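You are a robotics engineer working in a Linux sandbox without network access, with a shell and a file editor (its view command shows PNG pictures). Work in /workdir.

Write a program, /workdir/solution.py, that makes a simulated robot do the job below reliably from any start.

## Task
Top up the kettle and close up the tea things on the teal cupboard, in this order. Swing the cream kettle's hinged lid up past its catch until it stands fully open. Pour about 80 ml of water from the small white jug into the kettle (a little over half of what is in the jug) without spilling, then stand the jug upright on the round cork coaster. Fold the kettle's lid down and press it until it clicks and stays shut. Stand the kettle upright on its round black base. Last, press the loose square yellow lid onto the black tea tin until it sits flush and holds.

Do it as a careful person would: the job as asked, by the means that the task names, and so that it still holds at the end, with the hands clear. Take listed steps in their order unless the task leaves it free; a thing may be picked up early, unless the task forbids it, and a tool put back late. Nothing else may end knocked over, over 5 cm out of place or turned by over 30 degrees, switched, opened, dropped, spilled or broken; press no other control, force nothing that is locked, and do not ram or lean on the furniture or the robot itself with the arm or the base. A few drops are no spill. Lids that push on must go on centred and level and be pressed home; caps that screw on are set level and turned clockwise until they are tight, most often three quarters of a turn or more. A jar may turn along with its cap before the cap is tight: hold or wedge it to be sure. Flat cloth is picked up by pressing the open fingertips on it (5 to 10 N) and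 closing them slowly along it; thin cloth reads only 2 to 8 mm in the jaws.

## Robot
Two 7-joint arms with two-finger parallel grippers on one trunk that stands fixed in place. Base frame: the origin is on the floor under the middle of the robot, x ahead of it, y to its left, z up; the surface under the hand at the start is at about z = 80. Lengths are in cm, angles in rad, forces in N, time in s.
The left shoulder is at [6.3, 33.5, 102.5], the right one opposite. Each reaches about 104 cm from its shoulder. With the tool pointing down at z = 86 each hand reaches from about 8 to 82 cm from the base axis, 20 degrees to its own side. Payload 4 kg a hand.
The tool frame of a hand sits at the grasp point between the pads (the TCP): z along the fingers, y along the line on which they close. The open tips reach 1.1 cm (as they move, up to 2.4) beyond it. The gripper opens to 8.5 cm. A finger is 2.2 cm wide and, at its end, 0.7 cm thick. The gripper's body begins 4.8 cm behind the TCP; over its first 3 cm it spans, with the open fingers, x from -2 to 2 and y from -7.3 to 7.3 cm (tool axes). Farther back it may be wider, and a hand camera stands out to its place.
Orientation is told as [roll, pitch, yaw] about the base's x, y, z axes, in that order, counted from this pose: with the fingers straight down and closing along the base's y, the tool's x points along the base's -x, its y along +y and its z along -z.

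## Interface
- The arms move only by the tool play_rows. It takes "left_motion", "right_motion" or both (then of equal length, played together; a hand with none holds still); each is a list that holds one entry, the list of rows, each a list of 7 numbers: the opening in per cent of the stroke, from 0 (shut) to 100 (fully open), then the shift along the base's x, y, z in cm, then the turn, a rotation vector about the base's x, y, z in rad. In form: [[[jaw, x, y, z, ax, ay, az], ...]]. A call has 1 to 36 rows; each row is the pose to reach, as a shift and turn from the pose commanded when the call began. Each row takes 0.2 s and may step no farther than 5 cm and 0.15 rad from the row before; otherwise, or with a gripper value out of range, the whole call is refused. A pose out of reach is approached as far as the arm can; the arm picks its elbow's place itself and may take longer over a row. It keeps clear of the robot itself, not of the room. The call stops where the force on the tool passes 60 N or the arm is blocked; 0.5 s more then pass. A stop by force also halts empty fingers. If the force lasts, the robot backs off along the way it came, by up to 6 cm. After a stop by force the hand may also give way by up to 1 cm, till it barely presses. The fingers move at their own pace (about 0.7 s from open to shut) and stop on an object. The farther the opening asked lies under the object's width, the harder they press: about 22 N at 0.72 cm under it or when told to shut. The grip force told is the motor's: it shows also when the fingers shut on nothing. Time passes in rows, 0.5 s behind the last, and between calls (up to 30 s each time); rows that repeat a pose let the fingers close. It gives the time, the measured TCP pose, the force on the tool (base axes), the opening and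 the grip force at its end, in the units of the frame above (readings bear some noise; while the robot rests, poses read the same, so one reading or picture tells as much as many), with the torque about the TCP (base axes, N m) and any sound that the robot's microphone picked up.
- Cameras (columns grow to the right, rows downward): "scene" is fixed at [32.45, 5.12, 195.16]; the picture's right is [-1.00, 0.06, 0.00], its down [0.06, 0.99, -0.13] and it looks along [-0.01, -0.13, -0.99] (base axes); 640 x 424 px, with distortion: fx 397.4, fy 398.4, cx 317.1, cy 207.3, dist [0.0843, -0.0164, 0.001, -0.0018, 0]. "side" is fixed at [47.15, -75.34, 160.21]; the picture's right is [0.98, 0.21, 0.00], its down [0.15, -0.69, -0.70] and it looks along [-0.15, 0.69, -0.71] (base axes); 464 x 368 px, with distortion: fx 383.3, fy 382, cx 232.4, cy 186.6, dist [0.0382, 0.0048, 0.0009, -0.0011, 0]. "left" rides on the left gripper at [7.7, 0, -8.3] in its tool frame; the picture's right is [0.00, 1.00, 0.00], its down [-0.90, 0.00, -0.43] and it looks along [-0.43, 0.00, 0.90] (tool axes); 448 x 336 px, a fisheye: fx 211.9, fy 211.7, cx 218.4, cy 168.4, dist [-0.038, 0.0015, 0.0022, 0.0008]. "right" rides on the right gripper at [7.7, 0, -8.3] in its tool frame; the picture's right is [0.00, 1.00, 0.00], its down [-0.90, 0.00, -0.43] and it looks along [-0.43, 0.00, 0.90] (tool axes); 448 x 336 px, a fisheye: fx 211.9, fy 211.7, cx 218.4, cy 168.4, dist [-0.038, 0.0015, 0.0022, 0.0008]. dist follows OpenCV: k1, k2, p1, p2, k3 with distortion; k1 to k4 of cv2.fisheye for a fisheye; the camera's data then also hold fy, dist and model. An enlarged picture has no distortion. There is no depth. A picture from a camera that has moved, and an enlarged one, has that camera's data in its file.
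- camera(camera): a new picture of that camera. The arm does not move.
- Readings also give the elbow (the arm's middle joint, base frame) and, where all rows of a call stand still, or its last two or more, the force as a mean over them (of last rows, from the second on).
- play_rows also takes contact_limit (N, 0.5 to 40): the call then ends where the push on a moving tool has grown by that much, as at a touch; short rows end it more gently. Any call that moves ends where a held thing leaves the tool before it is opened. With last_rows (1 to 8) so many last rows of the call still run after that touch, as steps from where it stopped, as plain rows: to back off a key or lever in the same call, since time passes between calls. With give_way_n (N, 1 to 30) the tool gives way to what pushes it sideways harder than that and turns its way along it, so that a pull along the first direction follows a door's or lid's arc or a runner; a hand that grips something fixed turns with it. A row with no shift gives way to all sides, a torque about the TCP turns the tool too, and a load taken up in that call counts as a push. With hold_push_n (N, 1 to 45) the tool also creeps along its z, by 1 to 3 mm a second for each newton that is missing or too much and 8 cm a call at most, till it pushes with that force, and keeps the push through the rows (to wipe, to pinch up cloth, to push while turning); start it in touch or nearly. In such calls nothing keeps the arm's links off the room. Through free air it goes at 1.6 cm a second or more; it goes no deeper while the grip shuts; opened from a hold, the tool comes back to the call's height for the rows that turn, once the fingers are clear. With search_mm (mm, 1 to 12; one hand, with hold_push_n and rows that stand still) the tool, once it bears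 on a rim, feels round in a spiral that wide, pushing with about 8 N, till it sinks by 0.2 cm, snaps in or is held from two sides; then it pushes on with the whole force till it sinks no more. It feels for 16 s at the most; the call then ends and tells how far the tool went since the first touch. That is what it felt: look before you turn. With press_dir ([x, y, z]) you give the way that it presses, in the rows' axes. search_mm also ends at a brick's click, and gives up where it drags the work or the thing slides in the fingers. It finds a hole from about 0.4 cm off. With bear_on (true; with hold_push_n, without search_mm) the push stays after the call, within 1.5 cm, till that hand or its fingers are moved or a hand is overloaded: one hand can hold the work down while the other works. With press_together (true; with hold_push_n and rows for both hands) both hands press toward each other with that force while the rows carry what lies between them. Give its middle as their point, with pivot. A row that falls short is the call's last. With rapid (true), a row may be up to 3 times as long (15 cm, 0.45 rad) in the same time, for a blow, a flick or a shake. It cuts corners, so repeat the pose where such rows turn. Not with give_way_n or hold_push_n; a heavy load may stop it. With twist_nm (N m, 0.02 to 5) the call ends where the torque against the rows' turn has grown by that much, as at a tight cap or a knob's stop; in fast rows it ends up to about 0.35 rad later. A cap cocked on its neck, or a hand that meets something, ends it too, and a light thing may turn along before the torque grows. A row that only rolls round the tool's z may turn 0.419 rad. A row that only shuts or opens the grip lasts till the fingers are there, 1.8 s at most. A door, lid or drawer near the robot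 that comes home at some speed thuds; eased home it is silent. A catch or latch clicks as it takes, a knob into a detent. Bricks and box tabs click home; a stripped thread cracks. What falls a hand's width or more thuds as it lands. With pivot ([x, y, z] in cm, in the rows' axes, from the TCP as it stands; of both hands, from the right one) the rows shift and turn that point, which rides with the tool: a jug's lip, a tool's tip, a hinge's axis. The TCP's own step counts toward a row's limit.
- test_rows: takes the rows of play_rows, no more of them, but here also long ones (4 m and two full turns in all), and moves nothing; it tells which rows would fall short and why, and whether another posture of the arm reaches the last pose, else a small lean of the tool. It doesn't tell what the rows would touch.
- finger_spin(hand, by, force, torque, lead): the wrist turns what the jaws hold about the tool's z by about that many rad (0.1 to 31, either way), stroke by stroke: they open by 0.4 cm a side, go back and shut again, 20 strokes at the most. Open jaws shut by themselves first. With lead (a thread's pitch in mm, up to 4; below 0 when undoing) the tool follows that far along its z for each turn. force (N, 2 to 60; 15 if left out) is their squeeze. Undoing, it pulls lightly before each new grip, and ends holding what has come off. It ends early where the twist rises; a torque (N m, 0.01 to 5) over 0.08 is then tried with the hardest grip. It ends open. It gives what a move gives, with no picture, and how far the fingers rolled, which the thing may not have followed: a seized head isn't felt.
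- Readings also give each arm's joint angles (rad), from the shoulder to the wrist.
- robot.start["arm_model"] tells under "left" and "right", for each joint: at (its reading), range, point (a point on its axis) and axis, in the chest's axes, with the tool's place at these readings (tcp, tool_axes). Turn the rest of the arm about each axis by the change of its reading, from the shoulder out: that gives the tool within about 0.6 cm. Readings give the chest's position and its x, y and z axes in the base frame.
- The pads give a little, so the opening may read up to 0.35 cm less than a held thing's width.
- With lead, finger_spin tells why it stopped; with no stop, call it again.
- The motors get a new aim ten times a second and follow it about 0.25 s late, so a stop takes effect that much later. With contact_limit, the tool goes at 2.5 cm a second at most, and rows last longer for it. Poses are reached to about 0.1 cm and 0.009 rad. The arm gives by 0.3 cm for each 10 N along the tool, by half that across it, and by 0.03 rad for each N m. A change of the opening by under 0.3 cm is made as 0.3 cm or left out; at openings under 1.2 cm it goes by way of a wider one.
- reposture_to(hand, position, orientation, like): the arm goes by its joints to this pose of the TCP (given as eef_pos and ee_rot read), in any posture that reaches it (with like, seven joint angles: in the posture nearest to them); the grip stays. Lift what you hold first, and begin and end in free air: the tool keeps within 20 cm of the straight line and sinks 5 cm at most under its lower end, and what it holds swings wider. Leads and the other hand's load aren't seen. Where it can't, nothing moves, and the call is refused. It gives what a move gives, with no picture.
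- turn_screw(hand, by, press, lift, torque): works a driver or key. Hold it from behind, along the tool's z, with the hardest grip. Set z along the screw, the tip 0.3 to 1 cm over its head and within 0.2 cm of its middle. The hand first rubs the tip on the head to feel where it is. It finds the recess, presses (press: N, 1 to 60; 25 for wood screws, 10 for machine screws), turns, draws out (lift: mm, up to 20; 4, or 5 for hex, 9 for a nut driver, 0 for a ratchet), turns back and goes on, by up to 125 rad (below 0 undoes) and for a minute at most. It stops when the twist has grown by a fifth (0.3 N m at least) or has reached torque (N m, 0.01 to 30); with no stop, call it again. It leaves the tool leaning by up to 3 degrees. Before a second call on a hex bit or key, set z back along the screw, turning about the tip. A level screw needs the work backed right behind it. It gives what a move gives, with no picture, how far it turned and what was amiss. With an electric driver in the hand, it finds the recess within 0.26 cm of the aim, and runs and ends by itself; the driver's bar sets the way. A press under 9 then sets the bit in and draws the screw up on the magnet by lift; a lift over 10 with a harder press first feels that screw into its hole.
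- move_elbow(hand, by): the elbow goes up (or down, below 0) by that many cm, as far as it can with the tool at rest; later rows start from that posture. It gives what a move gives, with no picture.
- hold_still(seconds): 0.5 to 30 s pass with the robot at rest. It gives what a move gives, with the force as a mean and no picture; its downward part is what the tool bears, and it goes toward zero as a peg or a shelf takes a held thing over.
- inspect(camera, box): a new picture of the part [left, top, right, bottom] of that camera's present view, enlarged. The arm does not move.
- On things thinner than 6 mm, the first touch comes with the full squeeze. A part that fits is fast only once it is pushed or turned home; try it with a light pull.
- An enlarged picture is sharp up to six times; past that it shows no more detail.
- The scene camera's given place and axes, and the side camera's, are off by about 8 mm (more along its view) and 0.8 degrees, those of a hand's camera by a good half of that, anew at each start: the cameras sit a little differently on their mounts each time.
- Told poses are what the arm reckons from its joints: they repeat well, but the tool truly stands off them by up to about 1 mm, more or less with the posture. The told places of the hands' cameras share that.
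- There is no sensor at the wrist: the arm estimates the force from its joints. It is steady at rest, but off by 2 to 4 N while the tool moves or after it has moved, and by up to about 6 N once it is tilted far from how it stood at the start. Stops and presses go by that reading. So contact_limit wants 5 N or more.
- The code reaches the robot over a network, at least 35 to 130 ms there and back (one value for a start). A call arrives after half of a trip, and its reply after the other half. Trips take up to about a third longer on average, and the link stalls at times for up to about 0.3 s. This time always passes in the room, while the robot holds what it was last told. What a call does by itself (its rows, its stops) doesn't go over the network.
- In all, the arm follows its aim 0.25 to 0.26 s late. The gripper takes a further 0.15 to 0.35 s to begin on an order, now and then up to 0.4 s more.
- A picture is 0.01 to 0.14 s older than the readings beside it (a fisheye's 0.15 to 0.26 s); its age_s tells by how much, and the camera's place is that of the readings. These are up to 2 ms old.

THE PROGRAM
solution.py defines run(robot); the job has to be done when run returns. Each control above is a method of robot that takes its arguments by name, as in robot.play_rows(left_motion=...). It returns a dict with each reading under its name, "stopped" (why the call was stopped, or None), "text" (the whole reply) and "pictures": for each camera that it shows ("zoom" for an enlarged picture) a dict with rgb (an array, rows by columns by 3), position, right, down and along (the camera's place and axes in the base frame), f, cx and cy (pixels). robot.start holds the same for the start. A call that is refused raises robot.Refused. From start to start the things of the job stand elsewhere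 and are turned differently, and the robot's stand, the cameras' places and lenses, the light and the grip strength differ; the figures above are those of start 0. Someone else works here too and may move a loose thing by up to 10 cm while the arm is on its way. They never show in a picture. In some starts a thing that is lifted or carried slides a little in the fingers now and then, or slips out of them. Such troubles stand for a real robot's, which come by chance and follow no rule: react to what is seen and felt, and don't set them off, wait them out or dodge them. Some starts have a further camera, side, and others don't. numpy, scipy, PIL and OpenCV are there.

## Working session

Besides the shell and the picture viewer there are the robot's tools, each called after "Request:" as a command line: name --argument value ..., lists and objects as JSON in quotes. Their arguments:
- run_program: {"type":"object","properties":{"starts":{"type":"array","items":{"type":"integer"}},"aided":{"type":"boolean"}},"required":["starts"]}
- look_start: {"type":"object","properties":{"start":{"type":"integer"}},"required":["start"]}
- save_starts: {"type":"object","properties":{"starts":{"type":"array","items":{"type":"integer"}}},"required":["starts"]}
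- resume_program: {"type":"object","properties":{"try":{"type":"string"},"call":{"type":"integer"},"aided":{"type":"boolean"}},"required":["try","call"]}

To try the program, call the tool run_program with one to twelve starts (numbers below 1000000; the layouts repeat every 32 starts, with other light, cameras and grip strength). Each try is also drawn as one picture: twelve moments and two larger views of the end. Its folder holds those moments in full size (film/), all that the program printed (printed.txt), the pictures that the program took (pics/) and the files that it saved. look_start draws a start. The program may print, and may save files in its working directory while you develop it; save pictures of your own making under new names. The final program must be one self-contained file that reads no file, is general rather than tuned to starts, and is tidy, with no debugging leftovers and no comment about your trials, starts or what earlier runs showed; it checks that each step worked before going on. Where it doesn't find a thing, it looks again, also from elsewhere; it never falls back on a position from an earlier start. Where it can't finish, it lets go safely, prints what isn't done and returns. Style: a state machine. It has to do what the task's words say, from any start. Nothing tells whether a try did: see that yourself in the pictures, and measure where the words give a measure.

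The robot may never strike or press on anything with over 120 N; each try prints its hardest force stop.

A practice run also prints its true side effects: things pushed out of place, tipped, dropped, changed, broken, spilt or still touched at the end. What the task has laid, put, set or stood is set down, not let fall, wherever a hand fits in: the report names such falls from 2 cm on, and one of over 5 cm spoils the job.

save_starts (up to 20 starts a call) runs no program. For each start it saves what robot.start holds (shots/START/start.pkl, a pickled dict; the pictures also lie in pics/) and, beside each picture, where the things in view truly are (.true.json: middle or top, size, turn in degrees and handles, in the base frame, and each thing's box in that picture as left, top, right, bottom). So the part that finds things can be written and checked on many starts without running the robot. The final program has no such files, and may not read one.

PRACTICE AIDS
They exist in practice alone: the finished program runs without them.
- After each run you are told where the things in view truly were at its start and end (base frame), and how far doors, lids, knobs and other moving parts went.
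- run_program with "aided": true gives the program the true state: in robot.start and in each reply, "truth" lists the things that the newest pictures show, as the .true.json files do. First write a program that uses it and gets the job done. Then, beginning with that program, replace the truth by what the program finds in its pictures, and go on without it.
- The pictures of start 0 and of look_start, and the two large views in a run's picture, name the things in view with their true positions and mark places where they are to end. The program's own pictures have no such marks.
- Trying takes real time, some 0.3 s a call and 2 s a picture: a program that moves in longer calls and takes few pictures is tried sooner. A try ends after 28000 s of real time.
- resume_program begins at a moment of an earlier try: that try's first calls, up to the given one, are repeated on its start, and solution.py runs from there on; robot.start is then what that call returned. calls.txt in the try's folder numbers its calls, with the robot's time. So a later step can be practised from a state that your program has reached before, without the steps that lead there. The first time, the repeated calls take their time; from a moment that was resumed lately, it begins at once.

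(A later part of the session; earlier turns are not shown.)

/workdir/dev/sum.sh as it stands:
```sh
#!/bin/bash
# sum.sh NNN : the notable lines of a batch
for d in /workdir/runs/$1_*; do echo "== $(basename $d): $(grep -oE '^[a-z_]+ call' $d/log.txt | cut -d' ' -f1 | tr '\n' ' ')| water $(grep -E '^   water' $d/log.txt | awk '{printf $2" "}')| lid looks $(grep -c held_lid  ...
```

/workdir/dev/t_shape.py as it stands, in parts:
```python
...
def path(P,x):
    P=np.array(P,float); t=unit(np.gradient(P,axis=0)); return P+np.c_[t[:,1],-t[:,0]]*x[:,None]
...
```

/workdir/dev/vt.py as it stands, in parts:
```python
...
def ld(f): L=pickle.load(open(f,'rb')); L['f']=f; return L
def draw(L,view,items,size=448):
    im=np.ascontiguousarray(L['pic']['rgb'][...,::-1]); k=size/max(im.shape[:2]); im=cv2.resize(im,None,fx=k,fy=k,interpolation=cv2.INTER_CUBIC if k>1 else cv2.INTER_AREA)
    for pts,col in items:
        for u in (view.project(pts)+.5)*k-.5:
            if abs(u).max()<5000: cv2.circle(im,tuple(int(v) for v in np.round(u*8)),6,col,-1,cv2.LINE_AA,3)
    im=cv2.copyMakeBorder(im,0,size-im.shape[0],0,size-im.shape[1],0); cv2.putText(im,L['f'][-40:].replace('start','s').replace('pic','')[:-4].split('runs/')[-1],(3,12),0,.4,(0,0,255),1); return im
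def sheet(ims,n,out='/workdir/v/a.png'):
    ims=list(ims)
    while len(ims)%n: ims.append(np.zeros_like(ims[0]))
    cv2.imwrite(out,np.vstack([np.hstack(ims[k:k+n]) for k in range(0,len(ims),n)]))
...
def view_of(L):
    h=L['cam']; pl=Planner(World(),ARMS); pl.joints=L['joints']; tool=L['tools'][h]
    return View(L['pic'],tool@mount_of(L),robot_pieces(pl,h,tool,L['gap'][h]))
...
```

Request:
run_program --starts '[67,72,74,76,80,82]' --aided true

```text
start 67: the program ran to its end; ended at 464 s after 196 calls; force stops 0; side effects: none; picture: runs/032_start67/film.png
truly, at the start (base frame, cm): kettle lid middle [50.3, -11.1, 99.9], turned to -0.0 degrees (shut 0.0, open 82.0); milk jug middle [39.9, 7.8, 85.0], turned -29.0 degrees; kettle middle [47.6, -10.2, 89.8], turned 163.0 degrees; coaster middle [33.2, 24.9, 80.3], turned -170.0 degrees; electric kettle base top [58.4, -33.6, 81.9], turned 179.0 degrees; tea tin middle [54.8, 8.2, 85.6], turned -97.0 degrees; lid middle [46.0, 27.0, 80.9], turned 0.0 degrees; kettle switch middle [48.1, -0.2, 82.2], turned to -0.0 degrees (shut 0.0, open 14.0)
truly, at the end (base frame, cm): kettle lid middle [59.5, -33.1, 102.0], turned to -0.0 degrees (shut 0.0, open 82.0); milk jug middle [34.9, 24.2, 85.6], turned -24.0 degrees; kettle middle [58.2, -36.3, 92.1], turned -108.0 degrees; coaster middle [33.2, 24.9, 80.3], turned -170.0 degrees; tea tin middle [54.8, 8.2, 85.6], turned -97.0 degrees; kettle switch middle [47.9, -35.9, 84.9], turned to 0.0 degrees (shut 0.0, open 14.0); kettle plug middle [66.8, -46.0, 98.0], turned -90.0 degrees; teaspoon middle [35.0, 37.0, 80.7], turned 10.0 degrees; dial middle [57.0, 38.0, 84.8], turned to 0.0 degrees (shut 0.0, open 355.0); kettle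 cord middle [58.9, -41.0, 85.2]; kitchen timer middle [57.0, 38.0, 81.7], turned -90.0 degrees; teapot middle [39.6, 75.0, 91.9], turned 0.0 degrees; kettle base middle [58.5, -33.2, 81.3], turned 83.0 degrees
truly, parts that move: kettle lid turns from 0 (shut) to 82 (open) degrees: -0 at the start, -0 to 82 on the way, -0 at the end; kettle switch turns from 0 (shut) to 14 (open) degrees: -0 at the start, -0 to -0 on the way, 0 at the end; dial turns from 0 (shut) to 355 (open) degrees: 0 at the start, 0 to 0 on the way, 0 at the end; left tea cupboard door turns from 0 (shut) to 108 (open) degrees: 0 at the start, 0 to 0 on the way, 0 at the end

start 72: the program ran to its end; ended at 505 s after 218 calls; force stops 0; side effects: none; picture: runs/032_start72/film.png
truly, at the start (base frame, cm): kettle lid middle [54.8, -17.6, 99.9], turned to -0.0 degrees (shut 0.0, open 82.0); milk jug middle [44.5, 5.3, 85.0], turned 58.0 degrees; kettle middle [56.4, -19.9, 89.8], turned -56.0 degrees; coaster middle [31.2, 15.9, 80.3], turned 175.0 degrees; electric kettle base top [54.9, -44.0, 81.9], turned 168.0 degrees; tea tin middle [58.5, 12.3, 85.6], turned 99.0 degrees; lid middle [46.0, 22.0, 80.9], turned 0.0 degrees; kettle plug middle [66.8, -51.0, 98.0], turned -90.0 degrees
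truly, at the end (base frame, cm): kettle lid middle [56.6, -44.7, 102.4], turned to -0.0 degrees (shut 0.0, open 82.0); milk jug middle [29.7, 17.1, 85.6], turned 141.0 degrees; kettle middle [57.1, -47.8, 92.4], turned -87.0 degrees; coaster middle [31.2, 15.9, 80.3], turned 175.0 degrees; tea tin middle [58.6, 12.2, 85.6], turned 99.0 degrees; kettle switch middle [47.8, -50.8, 84.6], turned to 0.0 degrees (shut 0.0, open 14.0); kettle plug middle [66.8, -51.0, 98.0], turned -90.0 degrees; teaspoon middle [35.0, 32.0, 80.7], turned 10.0 degrees; teapot middle [39.6, 70.0, 91.9], turned 0.0 degrees; dial middle [57.0, 33.0, 84.8], turned to 0.0 degrees (shut 0.0, open 355.0); kettle cord middle [59.0, -48.8, 84.9]; kettle base middle [57.3, -45.9, 81.4], turned 77.0 degrees; kitchen timer middle [57.0, 33.0, 81.7], turned -90.0 degrees; lid middle [58.6, 12.2, 90.8], turned -81.0 degrees
truly, parts that move: kettle lid turns from 0 (shut) to 82 (open) degrees: -0 at the start, -0 to 82 on the way, -0 at the end; dial turns from 0 (shut) to 355 (open) degrees: 0 at the start, 0 to 0 on the way, 0 at the end; kettle switch turns from 0 (shut) to 14 (open) degrees: -0 at the start, -0 to -0 on the way, 0 at the end; left tea cupboard door turns from 0 (shut) to 108 (open) degrees: 0 at the start, 0 to 0 on the way, 0 at the end

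start 74: the program ran to its end; ended at 523 s after 213 calls; force stops 0; side effects: none; picture: runs/032_start74/film.png
truly, at the start (base frame, cm): kettle lid middle [53.3, -17.1, 99.9], turned to -0.0 degrees (shut 0.0, open 82.0); milk jug middle [32.4, 1.0, 85.0], turned 89.0 degrees; kettle middle [55.8, -15.8, 89.8], turned 28.0 degrees; coaster middle [32.5, 20.2, 80.3], turned 59.0 degrees; electric kettle base top [51.3, -39.3, 81.9], turned -135.0 degrees; tea tin middle [47.6, 2.9, 85.6], turned -158.0 degrees; lid middle [46.0, 22.0, 80.9], turned 0.0 degrees
truly, at the end (base frame, cm): kettle lid middle [51.9, -38.7, 101.5], turned to -0.0 degrees (shut 0.0, open 82.0); milk jug middle [34.1, 19.4, 85.6], turned -28.0 degrees; kettle middle [52.2, -35.9, 91.4], turned 85.0 degrees; coaster middle [32.5, 20.2, 80.3], turned 59.0 degrees; tea tin middle [47.6, 2.8, 85.6], turned -158.0 degrees; kettle plug middle [66.8, -51.0, 98.0], turned -90.0 degrees; kettle cord middle [55.9, -49.6, 86.0]; teaspoon middle [35.0, 32.0, 80.7], turned 10.0 degrees; teapot middle [39.6, 70.0, 91.9], turned 0.0 degrees; dial middle [57.0, 33.0, 84.8], turned to 0.0 degrees (shut 0.0, open 355.0); kettle base middle [52.4, -38.9, 81.1], turned 132.0 degrees; kitchen timer middle [57.0, 33.0, 81.7], turned -90.0 degrees; kettle switch middle [62.0, -34.4, 83.8], turned to 0.0 degrees (shut 0.0, open 14.0)
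truly, parts that move: kettle lid turns from 0 (shut) to 82 (open) degrees: -0 at the start, -0 to 82 on the way, -0 at the end; dial turns from 0 (shut) to 355 (open) degrees: 0 at the start, 0 to 0 on the way, 0 at the end; kettle switch turns from 0 (shut) to 14 (open) degrees: -0 at the start, -0 to -0 on the way, 0 at the end; right tea cupboard door turns from 0 (shut) to 108 (open) degrees: 0 at the start, 0 to 0 on the way, 0 at the end; left tea cupboard door turns from 0 (shut) to 108 (open) degrees: 0 at the start, 0 to 0 on the way, 0 at the end
move_kettle: the base is no longer where it was

start 76: the program ran to its end; ended at 415 s after 174 calls; force stops 0; side effects: none; picture: runs/032_start76/film.png
truly, at the start (base frame, cm): kettle lid middle [61.3, -4.9, 99.9], turned to -0.0 degrees (shut 0.0, open 82.0); milk jug middle [54.0, 11.1, 85.0], turned 76.0 degrees; kettle middle [64.1, -5.0, 89.8], turned 0.0 degrees; coaster middle [48.3, 28.2, 80.3], turned -62.0 degrees; electric kettle base top [68.4, -27.7, 81.7], turned 43.0 degrees; tea tin middle [75.4, 11.3, 85.6], turned -107.0 degrees
truly, at the end (base frame, cm): kettle lid middle [68.5, -27.4, 101.5], turned to -0.0 degrees (shut 0.0, open 82.0); milk jug middle [46.6, 28.4, 85.6], turned 176.0 degrees; kettle middle [69.6, -24.9, 91.4], turned 68.0 degrees; coaster middle [48.3, 28.2, 80.3], turned -62.0 degrees; tea tin middle [75.5, 11.3, 85.6], turned -108.0 degrees; teaspoon middle [50.0, 42.0, 80.7], turned 10.0 degrees
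truly, parts that move: kettle lid turns from 0 (shut) to 82 (open) degrees: -0 at the start, -0 to 82 on the way, -0 at the end; kettle switch turns from 0 (shut) to 14 (open) degrees: -0 at the start, -0 to -0 on the way, 0 at the end; dial turns from 0 (shut) to 355 (open) degrees: 0 at the start, 0 to 0 on the way, 0 at the end; left tea cupboard door turns from 0 (shut) to 108 (open) degrees: 0 at the start, 0 to 0 on the way, 0 at the end

start 80: the program ran to its end; ended at 768 s after 309 calls; force stops 0; side effects: none; picture: runs/032_start80/film.png
truly, at the start (base frame, cm): kettle lid middle [39.8, -8.2, 99.9], turned to -0.0 degrees (shut 0.0, open 82.0); milk jug middle [44.7, 8.9, 85.0], turned 43.0 degrees; kettle middle [39.5, -11.0, 89.8], turned -96.0 degrees; coaster middle [31.5, 24.9, 80.3], turned 87.0 degrees; electric kettle base top [52.5, -35.1, 81.7], turned -177.0 degrees; tea tin middle [60.0, 0.9, 85.6], turned -3.0 degrees; kettle switch middle [29.6, -12.4, 82.2], turned to -0.0 degrees (shut 0.0, open 14.0); lid middle [46.0, 27.0, 80.9], turned 0.0 degrees
truly, at the end (base frame, cm): kettle lid middle [54.6, -35.6, 101.9], turned to -0.0 degrees (shut 0.0, open 82.0); milk jug middle [30.2, 26.3, 85.6], turned 135.0 degrees; kettle middle [52.7, -38.4, 92.0], turned -117.0 degrees; coaster middle [31.5, 24.9, 80.3], turned 87.0 degrees; electric kettle base top [54.4, -36.1, 81.7], turned -166.0 degrees; tea tin middle [60.0, 0.9, 85.6], turned -2.0 degrees; kettle switch middle [42.6, -36.4, 84.9], turned to 0.0 degrees (shut 0.0, open 14.0); kettle plug middle [66.8, -46.0, 98.0], turned -90.0 degrees; teaspoon middle [35.0, 37.0, 80.7], turned 10.0 degrees; kettle cord middle [56.8, -42.7, 85.5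]; dial middle [57.0, 38.0, 84.8], turned to 0.0 degrees (shut 0.0, open 355.0); kettle base middle [54.4, -36.1, 81.1], turned 104.0 degrees; kitchen timer middle [57.0, 38.0, 81.7], turned -90.0 degrees; teapot middle [39.6, 75.0, 91.9], turned 0.0 degrees
truly, parts that move: kettle lid turns from 0 (shut) to 82 (open) degrees: -0 at the start, -0 to 82 on the way, -0 at the end; kettle switch turns from 0 (shut) to 14 (open) degrees: -0 at the start, -0 to -0 on the way, 0 at the end; dial turns from 0 (shut) to 355 (open) degrees: 0 at the start, 0 to 0 on the way, 0 at the end; left tea cupboard door turns from 0 (shut) to 108 (open) degrees: 0 at the start, 0 to 0 on the way, 0 at the end
move_kettle: the base is no longer where it was
move_kettle: the base is no longer where it was
move_kettle: the base is no longer where it was

start 82: the program ran to its end; ended at 825 s after 349 calls; force stops 0; side effects: none; picture: runs/032_start82/film.png
truly, at the start (base frame, cm): kettle lid middle [59.3, -13.8, 99.9], turned to -0.0 degrees (shut 0.0, open 82.0); milk jug middle [40.1, -3.9, 85.0], turned -169.0 degrees; kettle middle [59.0, -11.0, 89.8], turned 96.0 degrees; coaster middle [38.5, 23.1, 80.3], turned 150.0 degrees; electric kettle base top [59.9, -39.0, 81.8], turned 142.0 degrees; tea tin middle [52.8, 37.4, 85.6], turned 3.0 degrees; lid middle [51.0, 27.0, 80.9], turned 0.0 degrees
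truly, at the end (base frame, cm): kettle lid middle [63.6, -36.0, 102.4], turned to -0.0 degrees (shut 0.0, open 82.0); milk jug middle [38.8, 21.4, 85.6], turned -80.0 degrees; kettle middle [62.4, -40.1, 92.9], turned -108.0 degrees; coaster middle [38.5, 23.1, 80.3], turned 150.0 degrees; electric kettle base top [64.0, -39.1, 81.9], turned 149.0 degrees; tea tin middle [52.8, 37.4, 85.6], turned 3.0 degrees; lid middle [52.8, 37.4, 90.7], turned 3.0 degrees; kettle switch middle [52.3, -40.5, 85.5], turned to -0.0 degrees (shut 0.0, open 14.0); teaspoon middle [40.0, 37.0, 80.7], turned 10.0 degrees; kettle plug middle [71.8, -46.0, 98.0], turned -90.0 degrees; dial middle [62.0, 38.0, 84.8], turned to 0.0 degrees (shut 0.0, open 355.0); kettle cord middle [64.3, -42.2, 85.1]; teapot middle [44.6, 75.0, 91.9], turned 0.0 degrees; kitchen timer middle [62.0, 38.0, 81.7], turned -90.0 degrees; kettle base middle [64.0, -39.1, 81.4], turned 59.0 degrees
truly, parts that move: kettle lid turns from 0 (shut) to 82 (open) degrees: -0 at the start, -0 to 82 on the way, -0 at the end; dial turns from 0 (shut) to 355 (open) degrees: 0 at the start, 0 to 0 on the way, 0 at the end; kettle switch turns from 0 (shut) to 14 (open) degrees: -0 at the start, -0 to -0 on the way, -0 at the end; left tea cupboard door turns from 0 (shut) to 108 (open) degrees: 0 at the start, 0 to 0 on the way, 0 at the end
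move_kettle: the thing slipped out of the fingers
move_kettle: the thing slipped out of the fingers
centre_kettle: found no way to centre the kettle
centre_kettle: found no way to centre the kettle
centre_kettle: found no way to centre the kettle
centre_kettle: found no way to centre the kettle
```

```bash
cd /workdir; dev/sum.sh 032
```

```text
== 032_start67: survey arrange arrange open_lid take_jug pour set_jug centre_jug close_lid move_kettle centre_kettle centre_kettle centre_kettle set_lid press_lid review | water 140 67 | lid looks 3
   020 l held_jug (61.6 -2.8 104.5 y22 t65) moved 0.1/4 gap 7.07 err [ 0.18 -0.14 -0.16] y-9 true tilt 65 !!
   021 l held_jug (61.5 -2.8 105.7 y30 t71) moved 0.0/0 gap 7.07 err [ 0.15 -0.12 -0.12] y-10 true tilt 70 !!
   033 l correction_base (58.7 -34.4 80.0 y102 t0) s0.62/30 err [ 0.31 -0.84  0.  ] y0 true tilt 2 !!
   037 l confirm_base (58.7 -34.4 80.0 y102 t0) s0.68/28 err [ 0.01 -1.24  0.  ] y0 true tilt 1 !!
== 032_start72: survey arrange arrange open_lid take_jug pour set_jug centre_jug close_lid move_kettle centre_kettle centre_kettle centre_kettle centre_kettle set_lid press_lid review | water 142 65 | lid looks 3
   023 l held_jug (42.5 -21.4 105.5 y-157 t70) moved 0.7/5 gap 7.13 err [ 0.39 -0.47  0.02] y9 true tilt 70 !!
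== 032_start74: survey arrange arrange open_lid take_jug pour set_jug centre_jug close_lid move_kettle survey move_kettle centre_kettle set_lid press_lid review | water 140 64 | lid looks 3
   035 l correction_base (52.1 -41.5 80.0 y102 t0) s0.72/40 err [ 0.77 -2.19  0.  ] y0 true tilt 2 !!
  TROUBLE the base is no longer where it was
   047 l confirm_base (51.5 -39.2 80.0 y144 t0) s0.68/22 err [-0.91 -0.3   0.  ] y0 true tilt 0 !!
   056 l study_lid (47.7 2.8 89.9 y-157 t3) s0.87/85 err [ 0.18 -0.01  0.09] y1 true tilt 0 !!
move_kettle: the base is no longer where it was
== 032_start76: survey arrange arrange open_lid take_jug pour set_jug centre_jug close_lid move_kettle centre_kettle set_lid press_lid review | water 140 64 | lid looks 3
== 032_start80: survey arrange arrange open_lid take_jug pour set_jug centre_jug close_lid move_kettle survey move_kettle survey move_kettle survey move_kettle centre_kettle centre_kettle centre_kettle set_lid press_lid review | water 142 65 | lid looks 3
   034 l correction_base (53.1 -37.5 80.0 y119 t0) s0.67/27 err [ 0.61 -2.4   0.  ] y0 true tilt 0 !!
  TROUBLE the base is no longer where it was
   043 l correction_base (53.1 -37.6 80.0 y-6 t0) s0.71/28 err [ 0.6  -2.46  0.  ] y0 true tilt 0 !!
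  TROUBLE the base is no longer where it was
   052 l correction_base (52.9 -37.2 80.0 y150 t0) s0.77/26 err [ 0.37 -2.08  0.  ] y0 true tilt 0 !!
  TROUBLE the base is no longer where it was
   080 l study_lid (60.0 0.9 89.9 y-93 t4) s0.90/88 err [ 0.06 -0.01  0.11] y0 true tilt 0 !!
move_kettle: the base is no longer where it was
move_kettle: the base is no longer where it was
move_kettle: the base is no longer where it was
== 032_start82: survey arrange arrange open_lid take_jug pour set_jug centre_jug set_jug centre_jug close_lid move_kettle survey move_kettle survey move_kettle centre_kettle centre_kettle centre_kettle survey centre_kettle survey centre_kettle survey centre_kettle survey centre_kettle set_lid press_lid review | water 140 64 61 | lid looks 3
     ~ 137 stopped in row 6 (right hand): the held thing left the tool; the commanded pose is now the measured one
  TROUBLE the thing slipped out of the fingers
     ~ 165 stopped in row 6 (right hand): the held thing left the tool; the commanded pose is now the measured one
  TROUBLE the thing slipped out of the fingers
   061 l confirm_base (64.8 -39.1 80.0 y91 t0) s0.74/28 err [0.77 0.04 0.  ] y0 true tilt 2 !!
  TROUBLE found no way to centre the kettle
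   067 l confirm_base (65.0 -39.4 80.0 y138 t0) s0.70/28 err [ 0.99 -0.33  0.  ] y0 true tilt 2 !!
  TROUBLE found no way to centre the kettle
   073 l confirm_base (64.8 -39.4 80.0 y17 t0) s0.77/26 err [ 0.84 -0.32  0.  ] y0 true tilt 2 !!
  TROUBLE found no way to centre the kettle
   079 l confirm_base (64.7 -40.0 80.0 y161 t0) s0.72/27 err [ 0.74 -0.86  0.  ] y0 true tilt 2 !!
  TROUBLE found no way to centre the kettle
   085 l confirm_base (64.7 -39.6 80.0 y161 t0) s0.74/28 err [ 0.65 -0.52  0.  ] y0 true tilt 2 !!
   094 l study_lid (53.1 37.4 89.7 y93 t3) s0.94/73 err [ 0.3  -0.01 -0.06] y0 true tilt 0 !!
centre_kettle: found no way to centre the kettle
centre_kettle: found no way to centre the kettle
centre_kettle: found no way to centre the kettle
centre_kettle: found no way to centre the kettle
```

```bash
cd /workdir; for s in 67 72 80 82; do echo == $s; grep -A200 "^move_kettle" runs/032_start$s/log.txt | grep -vE "lid|tin" | cut -c1-130 | tail -28; done; python - <<'E'
import sys
sys.path.insert(0,'/workdir/dev')
exec(open('/workdir/dev/vt.py').read())
ims=[]
for s in (67,72,80,82):
    fs=sorted(glob.glob(f'/workdir/runs/032_start{s}/pic*_study_base.pkl'))[:1]+sorted(glob.glob(f'/workdir/runs/032_start{s}/pic*_confirm_base.pkl'))[:1]+sorted(glob.glob(f'/workdir/runs/032_start{s}/pic*_confirm_base.pkl'))[-1:]+sorted(glob.glob(f'/workdir/runs/032_start{s}/pic*_study_kettle.pkl'))[-1:]
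    for f in fs: L=ld(f); ims.append(draw(L,view_of(L),[],380))
sheet(ims,4)
E
```

```text
== 67
move_kettle call 103 t273
   029 r study_base (58.3 -33.5 80.0 y102 t0) s0.59/48 err [-0.05  0.15  0.  ] y0 true tilt 2
   030 r correction_kettle (50.5 -11.0 80.0 y-91 t0) s0.90/105 err [-0.02  0.08  0.  ] y0 true tilt 0
   032 r held_kettle (50.4 -14.5 87.5 y-90 t32) moved 0.3/1 gap 2.34 err [-0.06  0.02  0.04] y0 true tilt 31
   033 l correction_base (58.7 -34.4 80.0 y102 t0) s0.62/30 err [ 0.31 -0.84  0.  ] y0 true tilt 2 !!
   035 r held_kettle (58.8 -32.2 87.1 y-108 t31) moved 0.4/1 gap 2.34 err [-0.04  0.07 -0.06] y0 true tilt 31
     ~ 123 stopped in row 14 (right hand): the force on the tool changed by as much as was asked; the commanded pose now lies on t
centre_kettle call 125 t323
   036 r study_kettle (58.7 -33.6 82.1 y-108 t3) s0.80/157 err [ 0.01  0.08 -0.11] y0 true tilt 4
   037 l confirm_base (58.7 -34.4 80.0 y102 t0) s0.68/28 err [ 0.01 -1.24  0.  ] y0 true tilt 1 !!
   038 r correction_kettle (58.7 -33.6 82.1 y-108 t4) s0.84/93 err [ 0.01  0.1  -0.09] y-0 true tilt 4
centre_kettle call 139 t350
   039 r study_kettle (58.7 -33.8 82.1 y-108 t3) s0.84/145 err [ 0.02  0.04 -0.  ] y0 true tilt 4
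   040 r confirm_base (58.6 -33.0 80.0 y102 t0) s0.79/14 err [0.03 0.31 0.  ] y0 true tilt 1
   041 r correction_kettle (58.6 -33.8 82.1 y-108 t4) s0.87/91 err [-0.03  0.05  0.  ] y-0 true tilt 4
centre_kettle call 152 t378
   042 r study_kettle (58.7 -33.7 82.1 y-108 t4) s0.85/152 err [-0.06  0.11 -0.05] y0 true tilt 4
   043 r confirm_base (58.5 -33.0 80.0 y102 t0) s0.89/18 err [-0.05  0.24  0.  ] y0 true tilt 1
     ~ 188 heard: snap
review call 194 t463
   053 l confirm_jug (33.3 24.8 80.6 y-24 t0) s1.00/51 err [ 0.03 -0.17  0.  ] y-0 true tilt 0
   054 r confirm_kettle (58.8 -33.7 82.1 y-108 t3) s0.80/165 err [ 0.01  0.07 -0.06] y-0 true tilt 4
== 72
move_kettle call 110 t272
   031 r study_base (55.2 -44.0 80.0 y102 t0) s0.60/48 err [ 0.34 -0.05  0.  ] y0 true tilt 2
   032 r correction_kettle (54.5 -17.2 80.0 y-56 t0) s0.89/69 err [-0.07  0.06 -0.  ] y-0 true tilt 0
   034 r held_kettle (56.3 -20.0 87.4 y-56 t32) moved 0.4/1 gap 2.35 err [-0.11 -0.   -0.04] y-1 true tilt 31
   035 l correction_base (55.2 -44.0 80.0 y102 t0) s0.72/24 err [ 0.34 -0.05  0.  ] y0 true tilt 2
   036 r held_kettle (55.3 -42.9 87.2 y-93 t32) moved 0.1/0 gap 2.35 err [ 0.08  0.12 -0.1 ] y-1 true tilt 32
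     ~ 130 stopped in row 8 (right hand): the force on the tool changed by as much as was asked; the commanded pose now lies on th
centre_kettle call 132 t324
   037 r study_kettle (57.0 -43.6 82.6 y-89 t5) s0.84/109 err [0.04 0.07 0.  ] y0 true tilt 5
   038 r confirm_base (56.9 -44.9 80.0 y102 t0) s0.89/19 err [ 0.13 -0.29  0.  ] y0 true tilt 2
   039 r correction_kettle (56.9 -43.8 82.6 y-89 t5) s0.82/120 err [ 0.   -0.12 -0.04] y0 true tilt 5
centre_kettle call 145 t352
   040 r study_kettle (56.9 -44.3 82.6 y-88 t4) s0.83/145 err [-0.   -0.17 -0.13] y-0 true tilt 4
   041 r confirm_base (56.9 -45.3 80.0 y102 t0) s0.83/20 err [-0.03 -0.3   0.  ] y0 true tilt 2
   042 r correction_kettle (56.9 -44.0 82.6 y-88 t4) s0.85/73 err [-0.    0.12 -0.08] y-0 true tilt 4
centre_kettle call 158 t380
   043 r study_kettle (57.1 -44.4 82.6 y-87 t3) s0.82/153 err [-0.01 -0.    0.06] y-0 true tilt 4
   044 r confirm_base (57.3 -45.7 80.0 y102 t0) s0.73/21 err [ 0.18 -0.18  0.  ] y0 true tilt 2
   045 r correction_kettle (57.3 -44.3 82.6 y-88 t3) s0.82/74 err [0.11 0.14 0.02] y-1 true tilt 4
centre_kettle call 172 t409
   046 r study_kettle (57.4 -44.9 82.6 y-88 t3) s0.79/162 err [0.01 0.05 0.04] y-1 true tilt 3
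   047 r confirm_base (57.5 -46.0 80.0 y102 t0) s0.80/22 err [ 0.18 -0.14  0.  ] y0 true tilt 2
     ~ 201 heard: snap
review call 216 t504
   057 l confirm_jug (31.3 15.8 80.6 y141 t0) s1.00/37 err [ 0.2  -0.17  0.  ] y-0 true tilt 0
   058 r confirm_kettle (57.5 -45.0 82.6 y-88 t3) s0.75/162 err [ 0.08 -0.05  0.08] y-1 true tilt 3
== 80
   049 r correction_kettle (39.9 -7.2 80.0 y-96 t0) s0.89/109 err [0.07 0.06 0.  ] y-0 true tilt 0
   051 r held_kettle (39.7 -10.3 87.3 y-96 t31) moved 0.6/2 gap 2.40 err [0.09 0.08 0.03] y-0 true tilt 30
   052 l correction_base (52.9 -37.2 80.0 y150 t0) s0.77/26 err [ 0.37 -2.08  0.  ] y0 true tilt 0 !!
  TROUBLE the base is no longer where it was
     ~ 195 stopped in row 22 (right hand): the force on the tool changed by as much as was asked; the commanded pose now lies on t
survey call 199 t529
move_kettle call 211 t547
   057 r study_base (52.7 -35.1 80.0 y0 t0) s0.92/48 err [0.21 0.04 0.  ] y0 true tilt 0
   058 r correction_kettle (39.9 -7.1 80.0 y-97 t0) s0.86/110 err [0.02 0.02 0.  ] y-1 true tilt 0
   060 r held_kettle (39.6 -10.2 87.4 y-96 t31) moved 0.7/2 gap 2.35 err [0.1  0.06 0.07] y-0 true tilt 31
   061 l correction_base (52.7 -35.1 80.0 y0 t0) s0.70/30 err [0.21 0.04 0.  ] y0 true tilt 0
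   063 r held_kettle (53.2 -34.2 87.2 y-120 t31) moved 0.1/0 gap 2.35 err [ 0.03  0.06 -0.05] y-0 true tilt 31
     ~ 230 stopped in row 12 (right hand): the force on the tool changed by as much as was asked; the commanded pose now lies on t
centre_kettle call 232 t614
   064 r study_kettle (53.2 -35.7 82.0 y-118 t3) s0.85/151 err [-0.    0.08 -0.  ] y-1 true tilt 3
   065 r confirm_base (53.8 -36.0 80.0 y0 t0) s0.90/13 err [-0.06 -0.12  0.  ] y0 true tilt 0
   066 r correction_kettle (53.2 -35.8 82.0 y-118 t3) s0.94/95 err [0.04 0.05 0.01] y-1 true tilt 3
centre_kettle call 246 t641
   067 r study_kettle (53.3 -35.8 82.1 y-117 t3) s0.87/143 err [-0.02 -0.01 -0.  ] y-0 true tilt 4
   068 r confirm_base (54.1 -36.2 80.0 y-0 t0) s0.69/22 err [-0.03 -0.07  0.  ] y0 true tilt 0
   069 r correction_kettle (53.4 -35.9 82.0 y-117 t3) s0.93/95 err [ 0.07 -0.02  0.01] y-0 true tilt 4
centre_kettle call 260 t668
   070 r study_kettle (53.6 -35.8 82.0 y-117 t3) s0.86/144 err [ 0.    0.09 -0.04] y0 true tilt 4
   071 l confirm_base (54.1 -36.2 80.0 y-0 t0) s0.79/24 err [-0.33 -0.07  0.  ] y0 true tilt 0
     ~ 300 heard: snap
review call 307 t768
   081 l confirm_jug (31.5 24.9 80.6 y135 t0) s0.93/52 err [-0.02 -0.09  0.  ] y0 true tilt 0
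   082 r confirm_kettle (53.7 -35.8 82.1 y-117 t3) s0.83/155 err [ 0.09  0.02 -0.03] y0 true tilt 4
== 82
   059 r correction_kettle (63.0 -37.9 82.9 y-104 t7) s0.85/91 err [-0.01  0.15 -0.  ] y-0 true tilt 7
centre_kettle call 232 t567
   060 r study_kettle (63.3 -38.4 82.7 y-108 t8) s0.83/157 err [ 0.13  0.08 -0.05] y-0 true tilt 9
   061 l confirm_base (64.8 -39.1 80.0 y91 t0) s0.74/28 err [0.77 0.04 0.  ] y0 true tilt 2 !!
  TROUBLE found no way to centre the kettle
survey call 237 t574
centre_kettle call 250 t594
   066 r study_kettle (63.3 -38.7 82.8 y-108 t8) s0.79/156 err [ 0.1  -0.1   0.03] y0 true tilt 9
   067 l confirm_base (65.0 -39.4 80.0 y138 t0) s0.70/28 err [ 0.99 -0.33  0.  ] y0 true tilt 2 !!
  TROUBLE found no way to centre the kettle
survey call 256 t620
centre_kettle call 268 t639
   072 r study_kettle (63.3 -38.7 82.8 y-108 t8) s0.80/153 err [ 0.08 -0.09  0.03] y-0 true tilt 9
   073 l confirm_base (64.8 -39.4 80.0 y17 t0) s0.77/26 err [ 0.84 -0.32  0.  ] y0 true tilt 2 !!
  TROUBLE found no way to centre the kettle
survey call 274 t665
centre_kettle call 287 t685
   078 r study_kettle (63.3 -38.7 82.8 y-108 t8) s0.79/154 err [ 0.13 -0.09  0.02] y-0 true tilt 9
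   079 l confirm_base (64.7 -40.0 80.0 y161 t0) s0.72/27 err [ 0.74 -0.86  0.  ] y0 true tilt 2 !!
  TROUBLE found no way to centre the kettle
survey call 292 t710
centre_kettle call 305 t730
   084 r study_kettle (63.3 -38.7 82.8 y-108 t8) s0.79/157 err [ 0.1  -0.08  0.02] y-0 true tilt 9
   085 l confirm_base (64.7 -39.6 80.0 y161 t0) s0.74/28 err [ 0.65 -0.52  0.  ] y0 true tilt 2 !!
     ~ 341 heard: snap
review call 347 t825
   095 l confirm_jug (38.6 23.2 80.6 y-80 t0) s0.98/59 err [ 0.13 -0.01  0.  ] y-0 true tilt 0
   096 r confirm_kettle (63.3 -38.6 82.7 y-107 t8) s0.71/168 err [ 0.18 -0.04 -0.02] y1 true tilt 9
```

View /workdir/v/a.png

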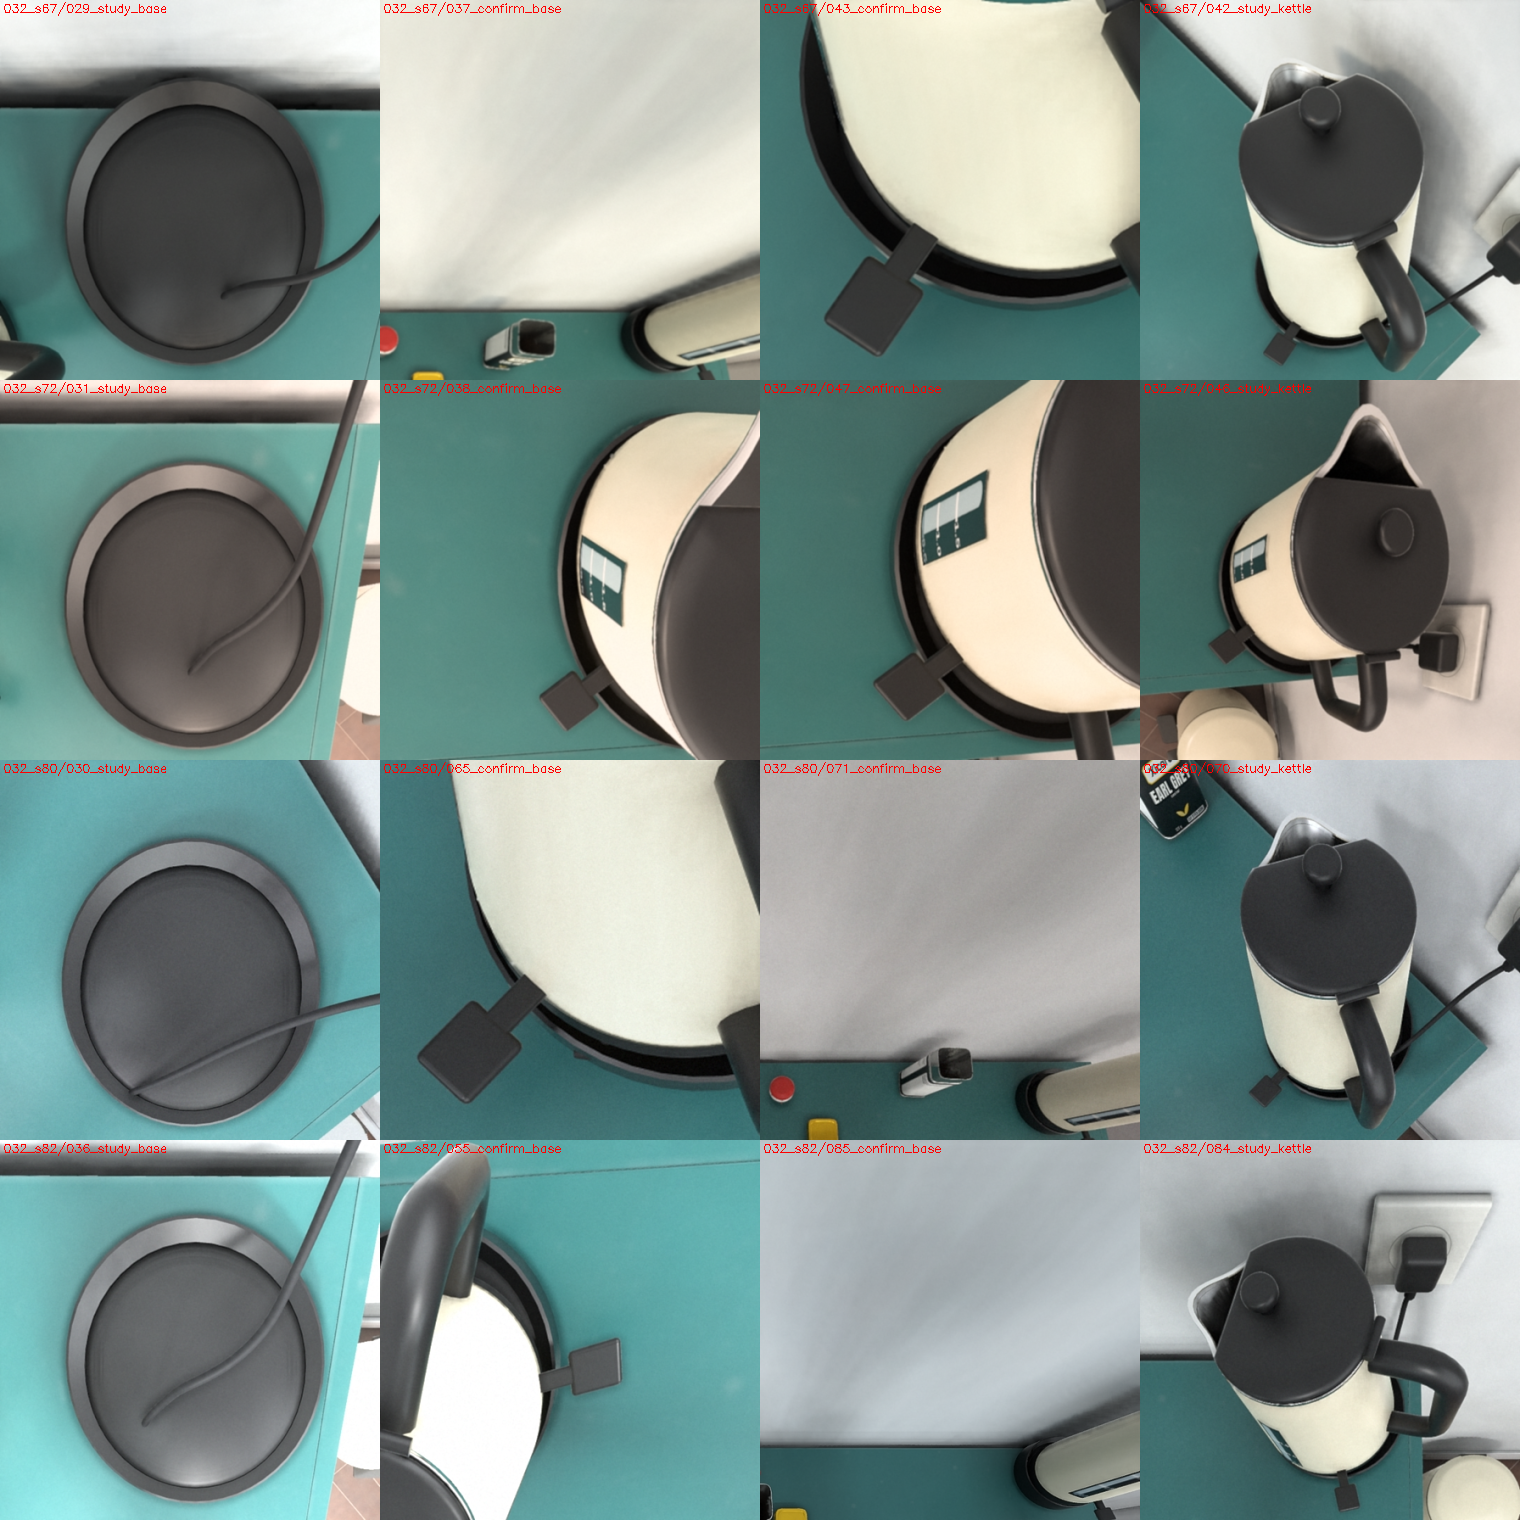

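```bash
cd /workdir; grep -A200 "^move_kettle" runs/032_start74/log.txt | grep -vE "lid|tin" | cut -c1-130; grep -A22 "^move_kettle" runs/032_start82/log.txt | head -48| cut -c1-130; python - <<'E'
exec(open('/workdir/dev/vt.py').read())
ims=[]
for f in sorted(glob.glob(f'/workdir/runs/032_start74/pic*.pkl')):
    n=int(f.split('pic')[1][:3])
    if 30<n<48 and ('base' in f or 'study' in f or 'held' in f): L=ld(f); ims.append(draw(L,view_of(L),[],380))
sheet(ims,4)
E
```

```text
move_kettle call 107 t270
   031 r study_base (51.5 -39.3 80.0 y102 t0) s0.60/48 err [ 0.2  -0.04  0.  ] y0 true tilt 2
   032 r correction_kettle (52.8 -17.5 80.0 y28 t0) s0.86/58 err [-0.18 -0.12  0.  ] y0 true tilt 0
   034 r held_kettle (55.8 -15.8 87.4 y28 t32) moved 0.4/1 gap 2.36 err [-0.24 -0.02 -0.14] y0 true tilt 32
   035 l correction_base (52.1 -41.5 80.0 y102 t0) s0.72/40 err [ 0.77 -2.19  0.  ] y0 true tilt 2 !!
  TROUBLE the base is no longer where it was
     ~ 127 stopped in row 15 (right hand): the force on the tool changed by as much as was asked; the commanded pose now lies on t
survey call 133 t340
move_kettle call 145 t358
   040 r study_base (51.5 -39.2 80.0 y144 t0) s0.58/48 err [ 0.19 -0.1   0.  ] y0 true tilt 2
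   041 r correction_kettle (51.7 -18.2 80.0 y28 t0) s0.90/53 err [-0.19 -0.11  0.  ] y0 true tilt 0
   043 r held_kettle (55.0 -16.4 87.5 y28 t33) moved 0.1/0 gap 2.36 err [-0.16 -0.12 -0.13] y0 true tilt 33
   044 l correction_base (51.5 -39.2 80.0 y144 t0) s0.48/44 err [ 0.19 -0.1   0.  ] y0 true tilt 2
   045 r held_kettle (51.3 -40.1 87.5 y84 t33) moved 0.4/1 gap 2.36 err [ 0.08 -0.07 -0.06] y-0 true tilt 33
centre_kettle call 167 t431
   046 r study_kettle (52.0 -39.0 81.6 y85 t1) s0.89/109 err [-0.06 -0.08  0.  ] y0 true tilt 0
   047 l confirm_base (51.5 -39.2 80.0 y144 t0) s0.68/22 err [-0.91 -0.3   0.  ] y0 true tilt 0 !!
     ~ 205 heard: snap
review call 211 t523
   057 l confirm_jug (32.6 20.2 80.6 y-27 t0) s0.94/58 err [0.08 0.02 0.  ] y1 true tilt 0
   058 r confirm_kettle (51.9 -39.0 81.6 y85 t0) s0.80/142 err [-0.05 -0.01  0.03] y0 true tilt 0
move_kettle call 126 t305
   036 r study_base (60.1 -39.0 80.0 y108 t0) s0.83/48 err [0.25 0.01 0.  ] y0 true tilt 1
   037 r correction_kettle (59.4 -14.3 80.0 y96 t0) s0.72/103 err [-0.02 -0.    0.  ] y-0 true tilt 0
     ~ 137 stopped in row 6 (right hand): the held thing left the tool; the commanded pose is now the measured one
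  TROUBLE the thing slipped out of the fingers
survey call 142 t342
move_kettle call 155 t362
   042 r study_base (60.1 -38.9 80.0 y138 t0) s0.88/48 err [0.18 0.09 0.  ] y0 true tilt 1
   043 r correction_kettle (59.5 -15.5 80.0 y96 t0) s0.74/108 err [-0.01  0.07  0.  ] y-0 true tilt 0
     ~ 165 stopped in row 6 (right hand): the held thing left the tool; the commanded pose is now the measured one
  TROUBLE the thing slipped out of the fingers
survey call 170 t415
move_kettle call 183 t434
   048 r study_base (60.0 -38.9 80.0 y91 t0) s0.73/48 err [0.12 0.09 0.  ] y0 true tilt 1
   049 r correction_kettle (59.6 -16.7 80.0 y96 t0) s0.73/108 err [0.04 0.03 0.  ] y-0 true tilt 0
   051 r held_kettle (59.4 -13.7 87.5 y96 t30) moved 0.8/3 gap 2.34 err [0.01 0.14 0.24] y-0 true tilt 31
   052 l correction_base (60.0 -38.9 80.0 y91 t0) s0.79/33 err [0.12 0.09 0.  ] y0 true tilt 1
   053 r held_kettle (60.1 -39.3 87.0 y-104 t34) moved 1.2/4 gap 2.34 err [0.01 0.04 0.69] y-0 true tilt 36
     ~ 203 stopped in row 17 (right hand): the force on the tool changed by as much as was asked; the commanded pose now lies on t
centre_kettle call 205 t511
   054 r study_kettle (63.0 -37.8 82.8 y-105 t8) s0.86/145 err [ 0.01 -0.11 -0.09] y0 true tilt 8
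   055 r confirm_base (63.6 -38.3 80.0 y91 t0) s0.72/14 err [0.08 0.26 0.  ] y0 true tilt 1
   056 r correction_kettle (63.0 -37.7 82.8 y-105 t8) s0.87/90 err [-0.01  0.08 -0.02] y0 true tilt 8
centre_kettle call 218 t538
   057 r study_kettle (63.0 -37.8 82.9 y-104 t7) s0.84/140 err [ 0.    0.19 -0.  ] y-0 true tilt 7
   058 r confirm_base (63.8 -38.5 80.0 y91 t0) s0.69/19 err [0.31 0.19 0.  ] y0 true tilt 1
   059 r correction_kettle (63.0 -37.9 82.9 y-104 t7) s0.85/91 err [-0.01  0.15 -0.  ] y-0 true tilt 7
centre_kettle call 232 t567
   060 r study_kettle (63.3 -38.4 82.7 y-108 t8) s0.83/157 err [ 0.13  0.08 -0.05] y-0 true tilt 9
   061 l confirm_base (64.8 -39.1 80.0 y91 t0) s0.74/28 err [0.77 0.04 0.  ] y0 true tilt 2 !!
  TROUBLE found no way to centre the kettle
survey call 237 t574
centre_kettle call 250 t594
   066 r study_kettle (63.3 -38.7 82.8 y-108 t8) s0.79/156 err [ 0.1  -0.1   0.03] y0 true tilt 9
   067 l confirm_base (65.0 -39.4 80.0 y138 t0) s0.70/28 err [ 0.99 -0.33  0.  ] y0 true tilt 2 !!
```

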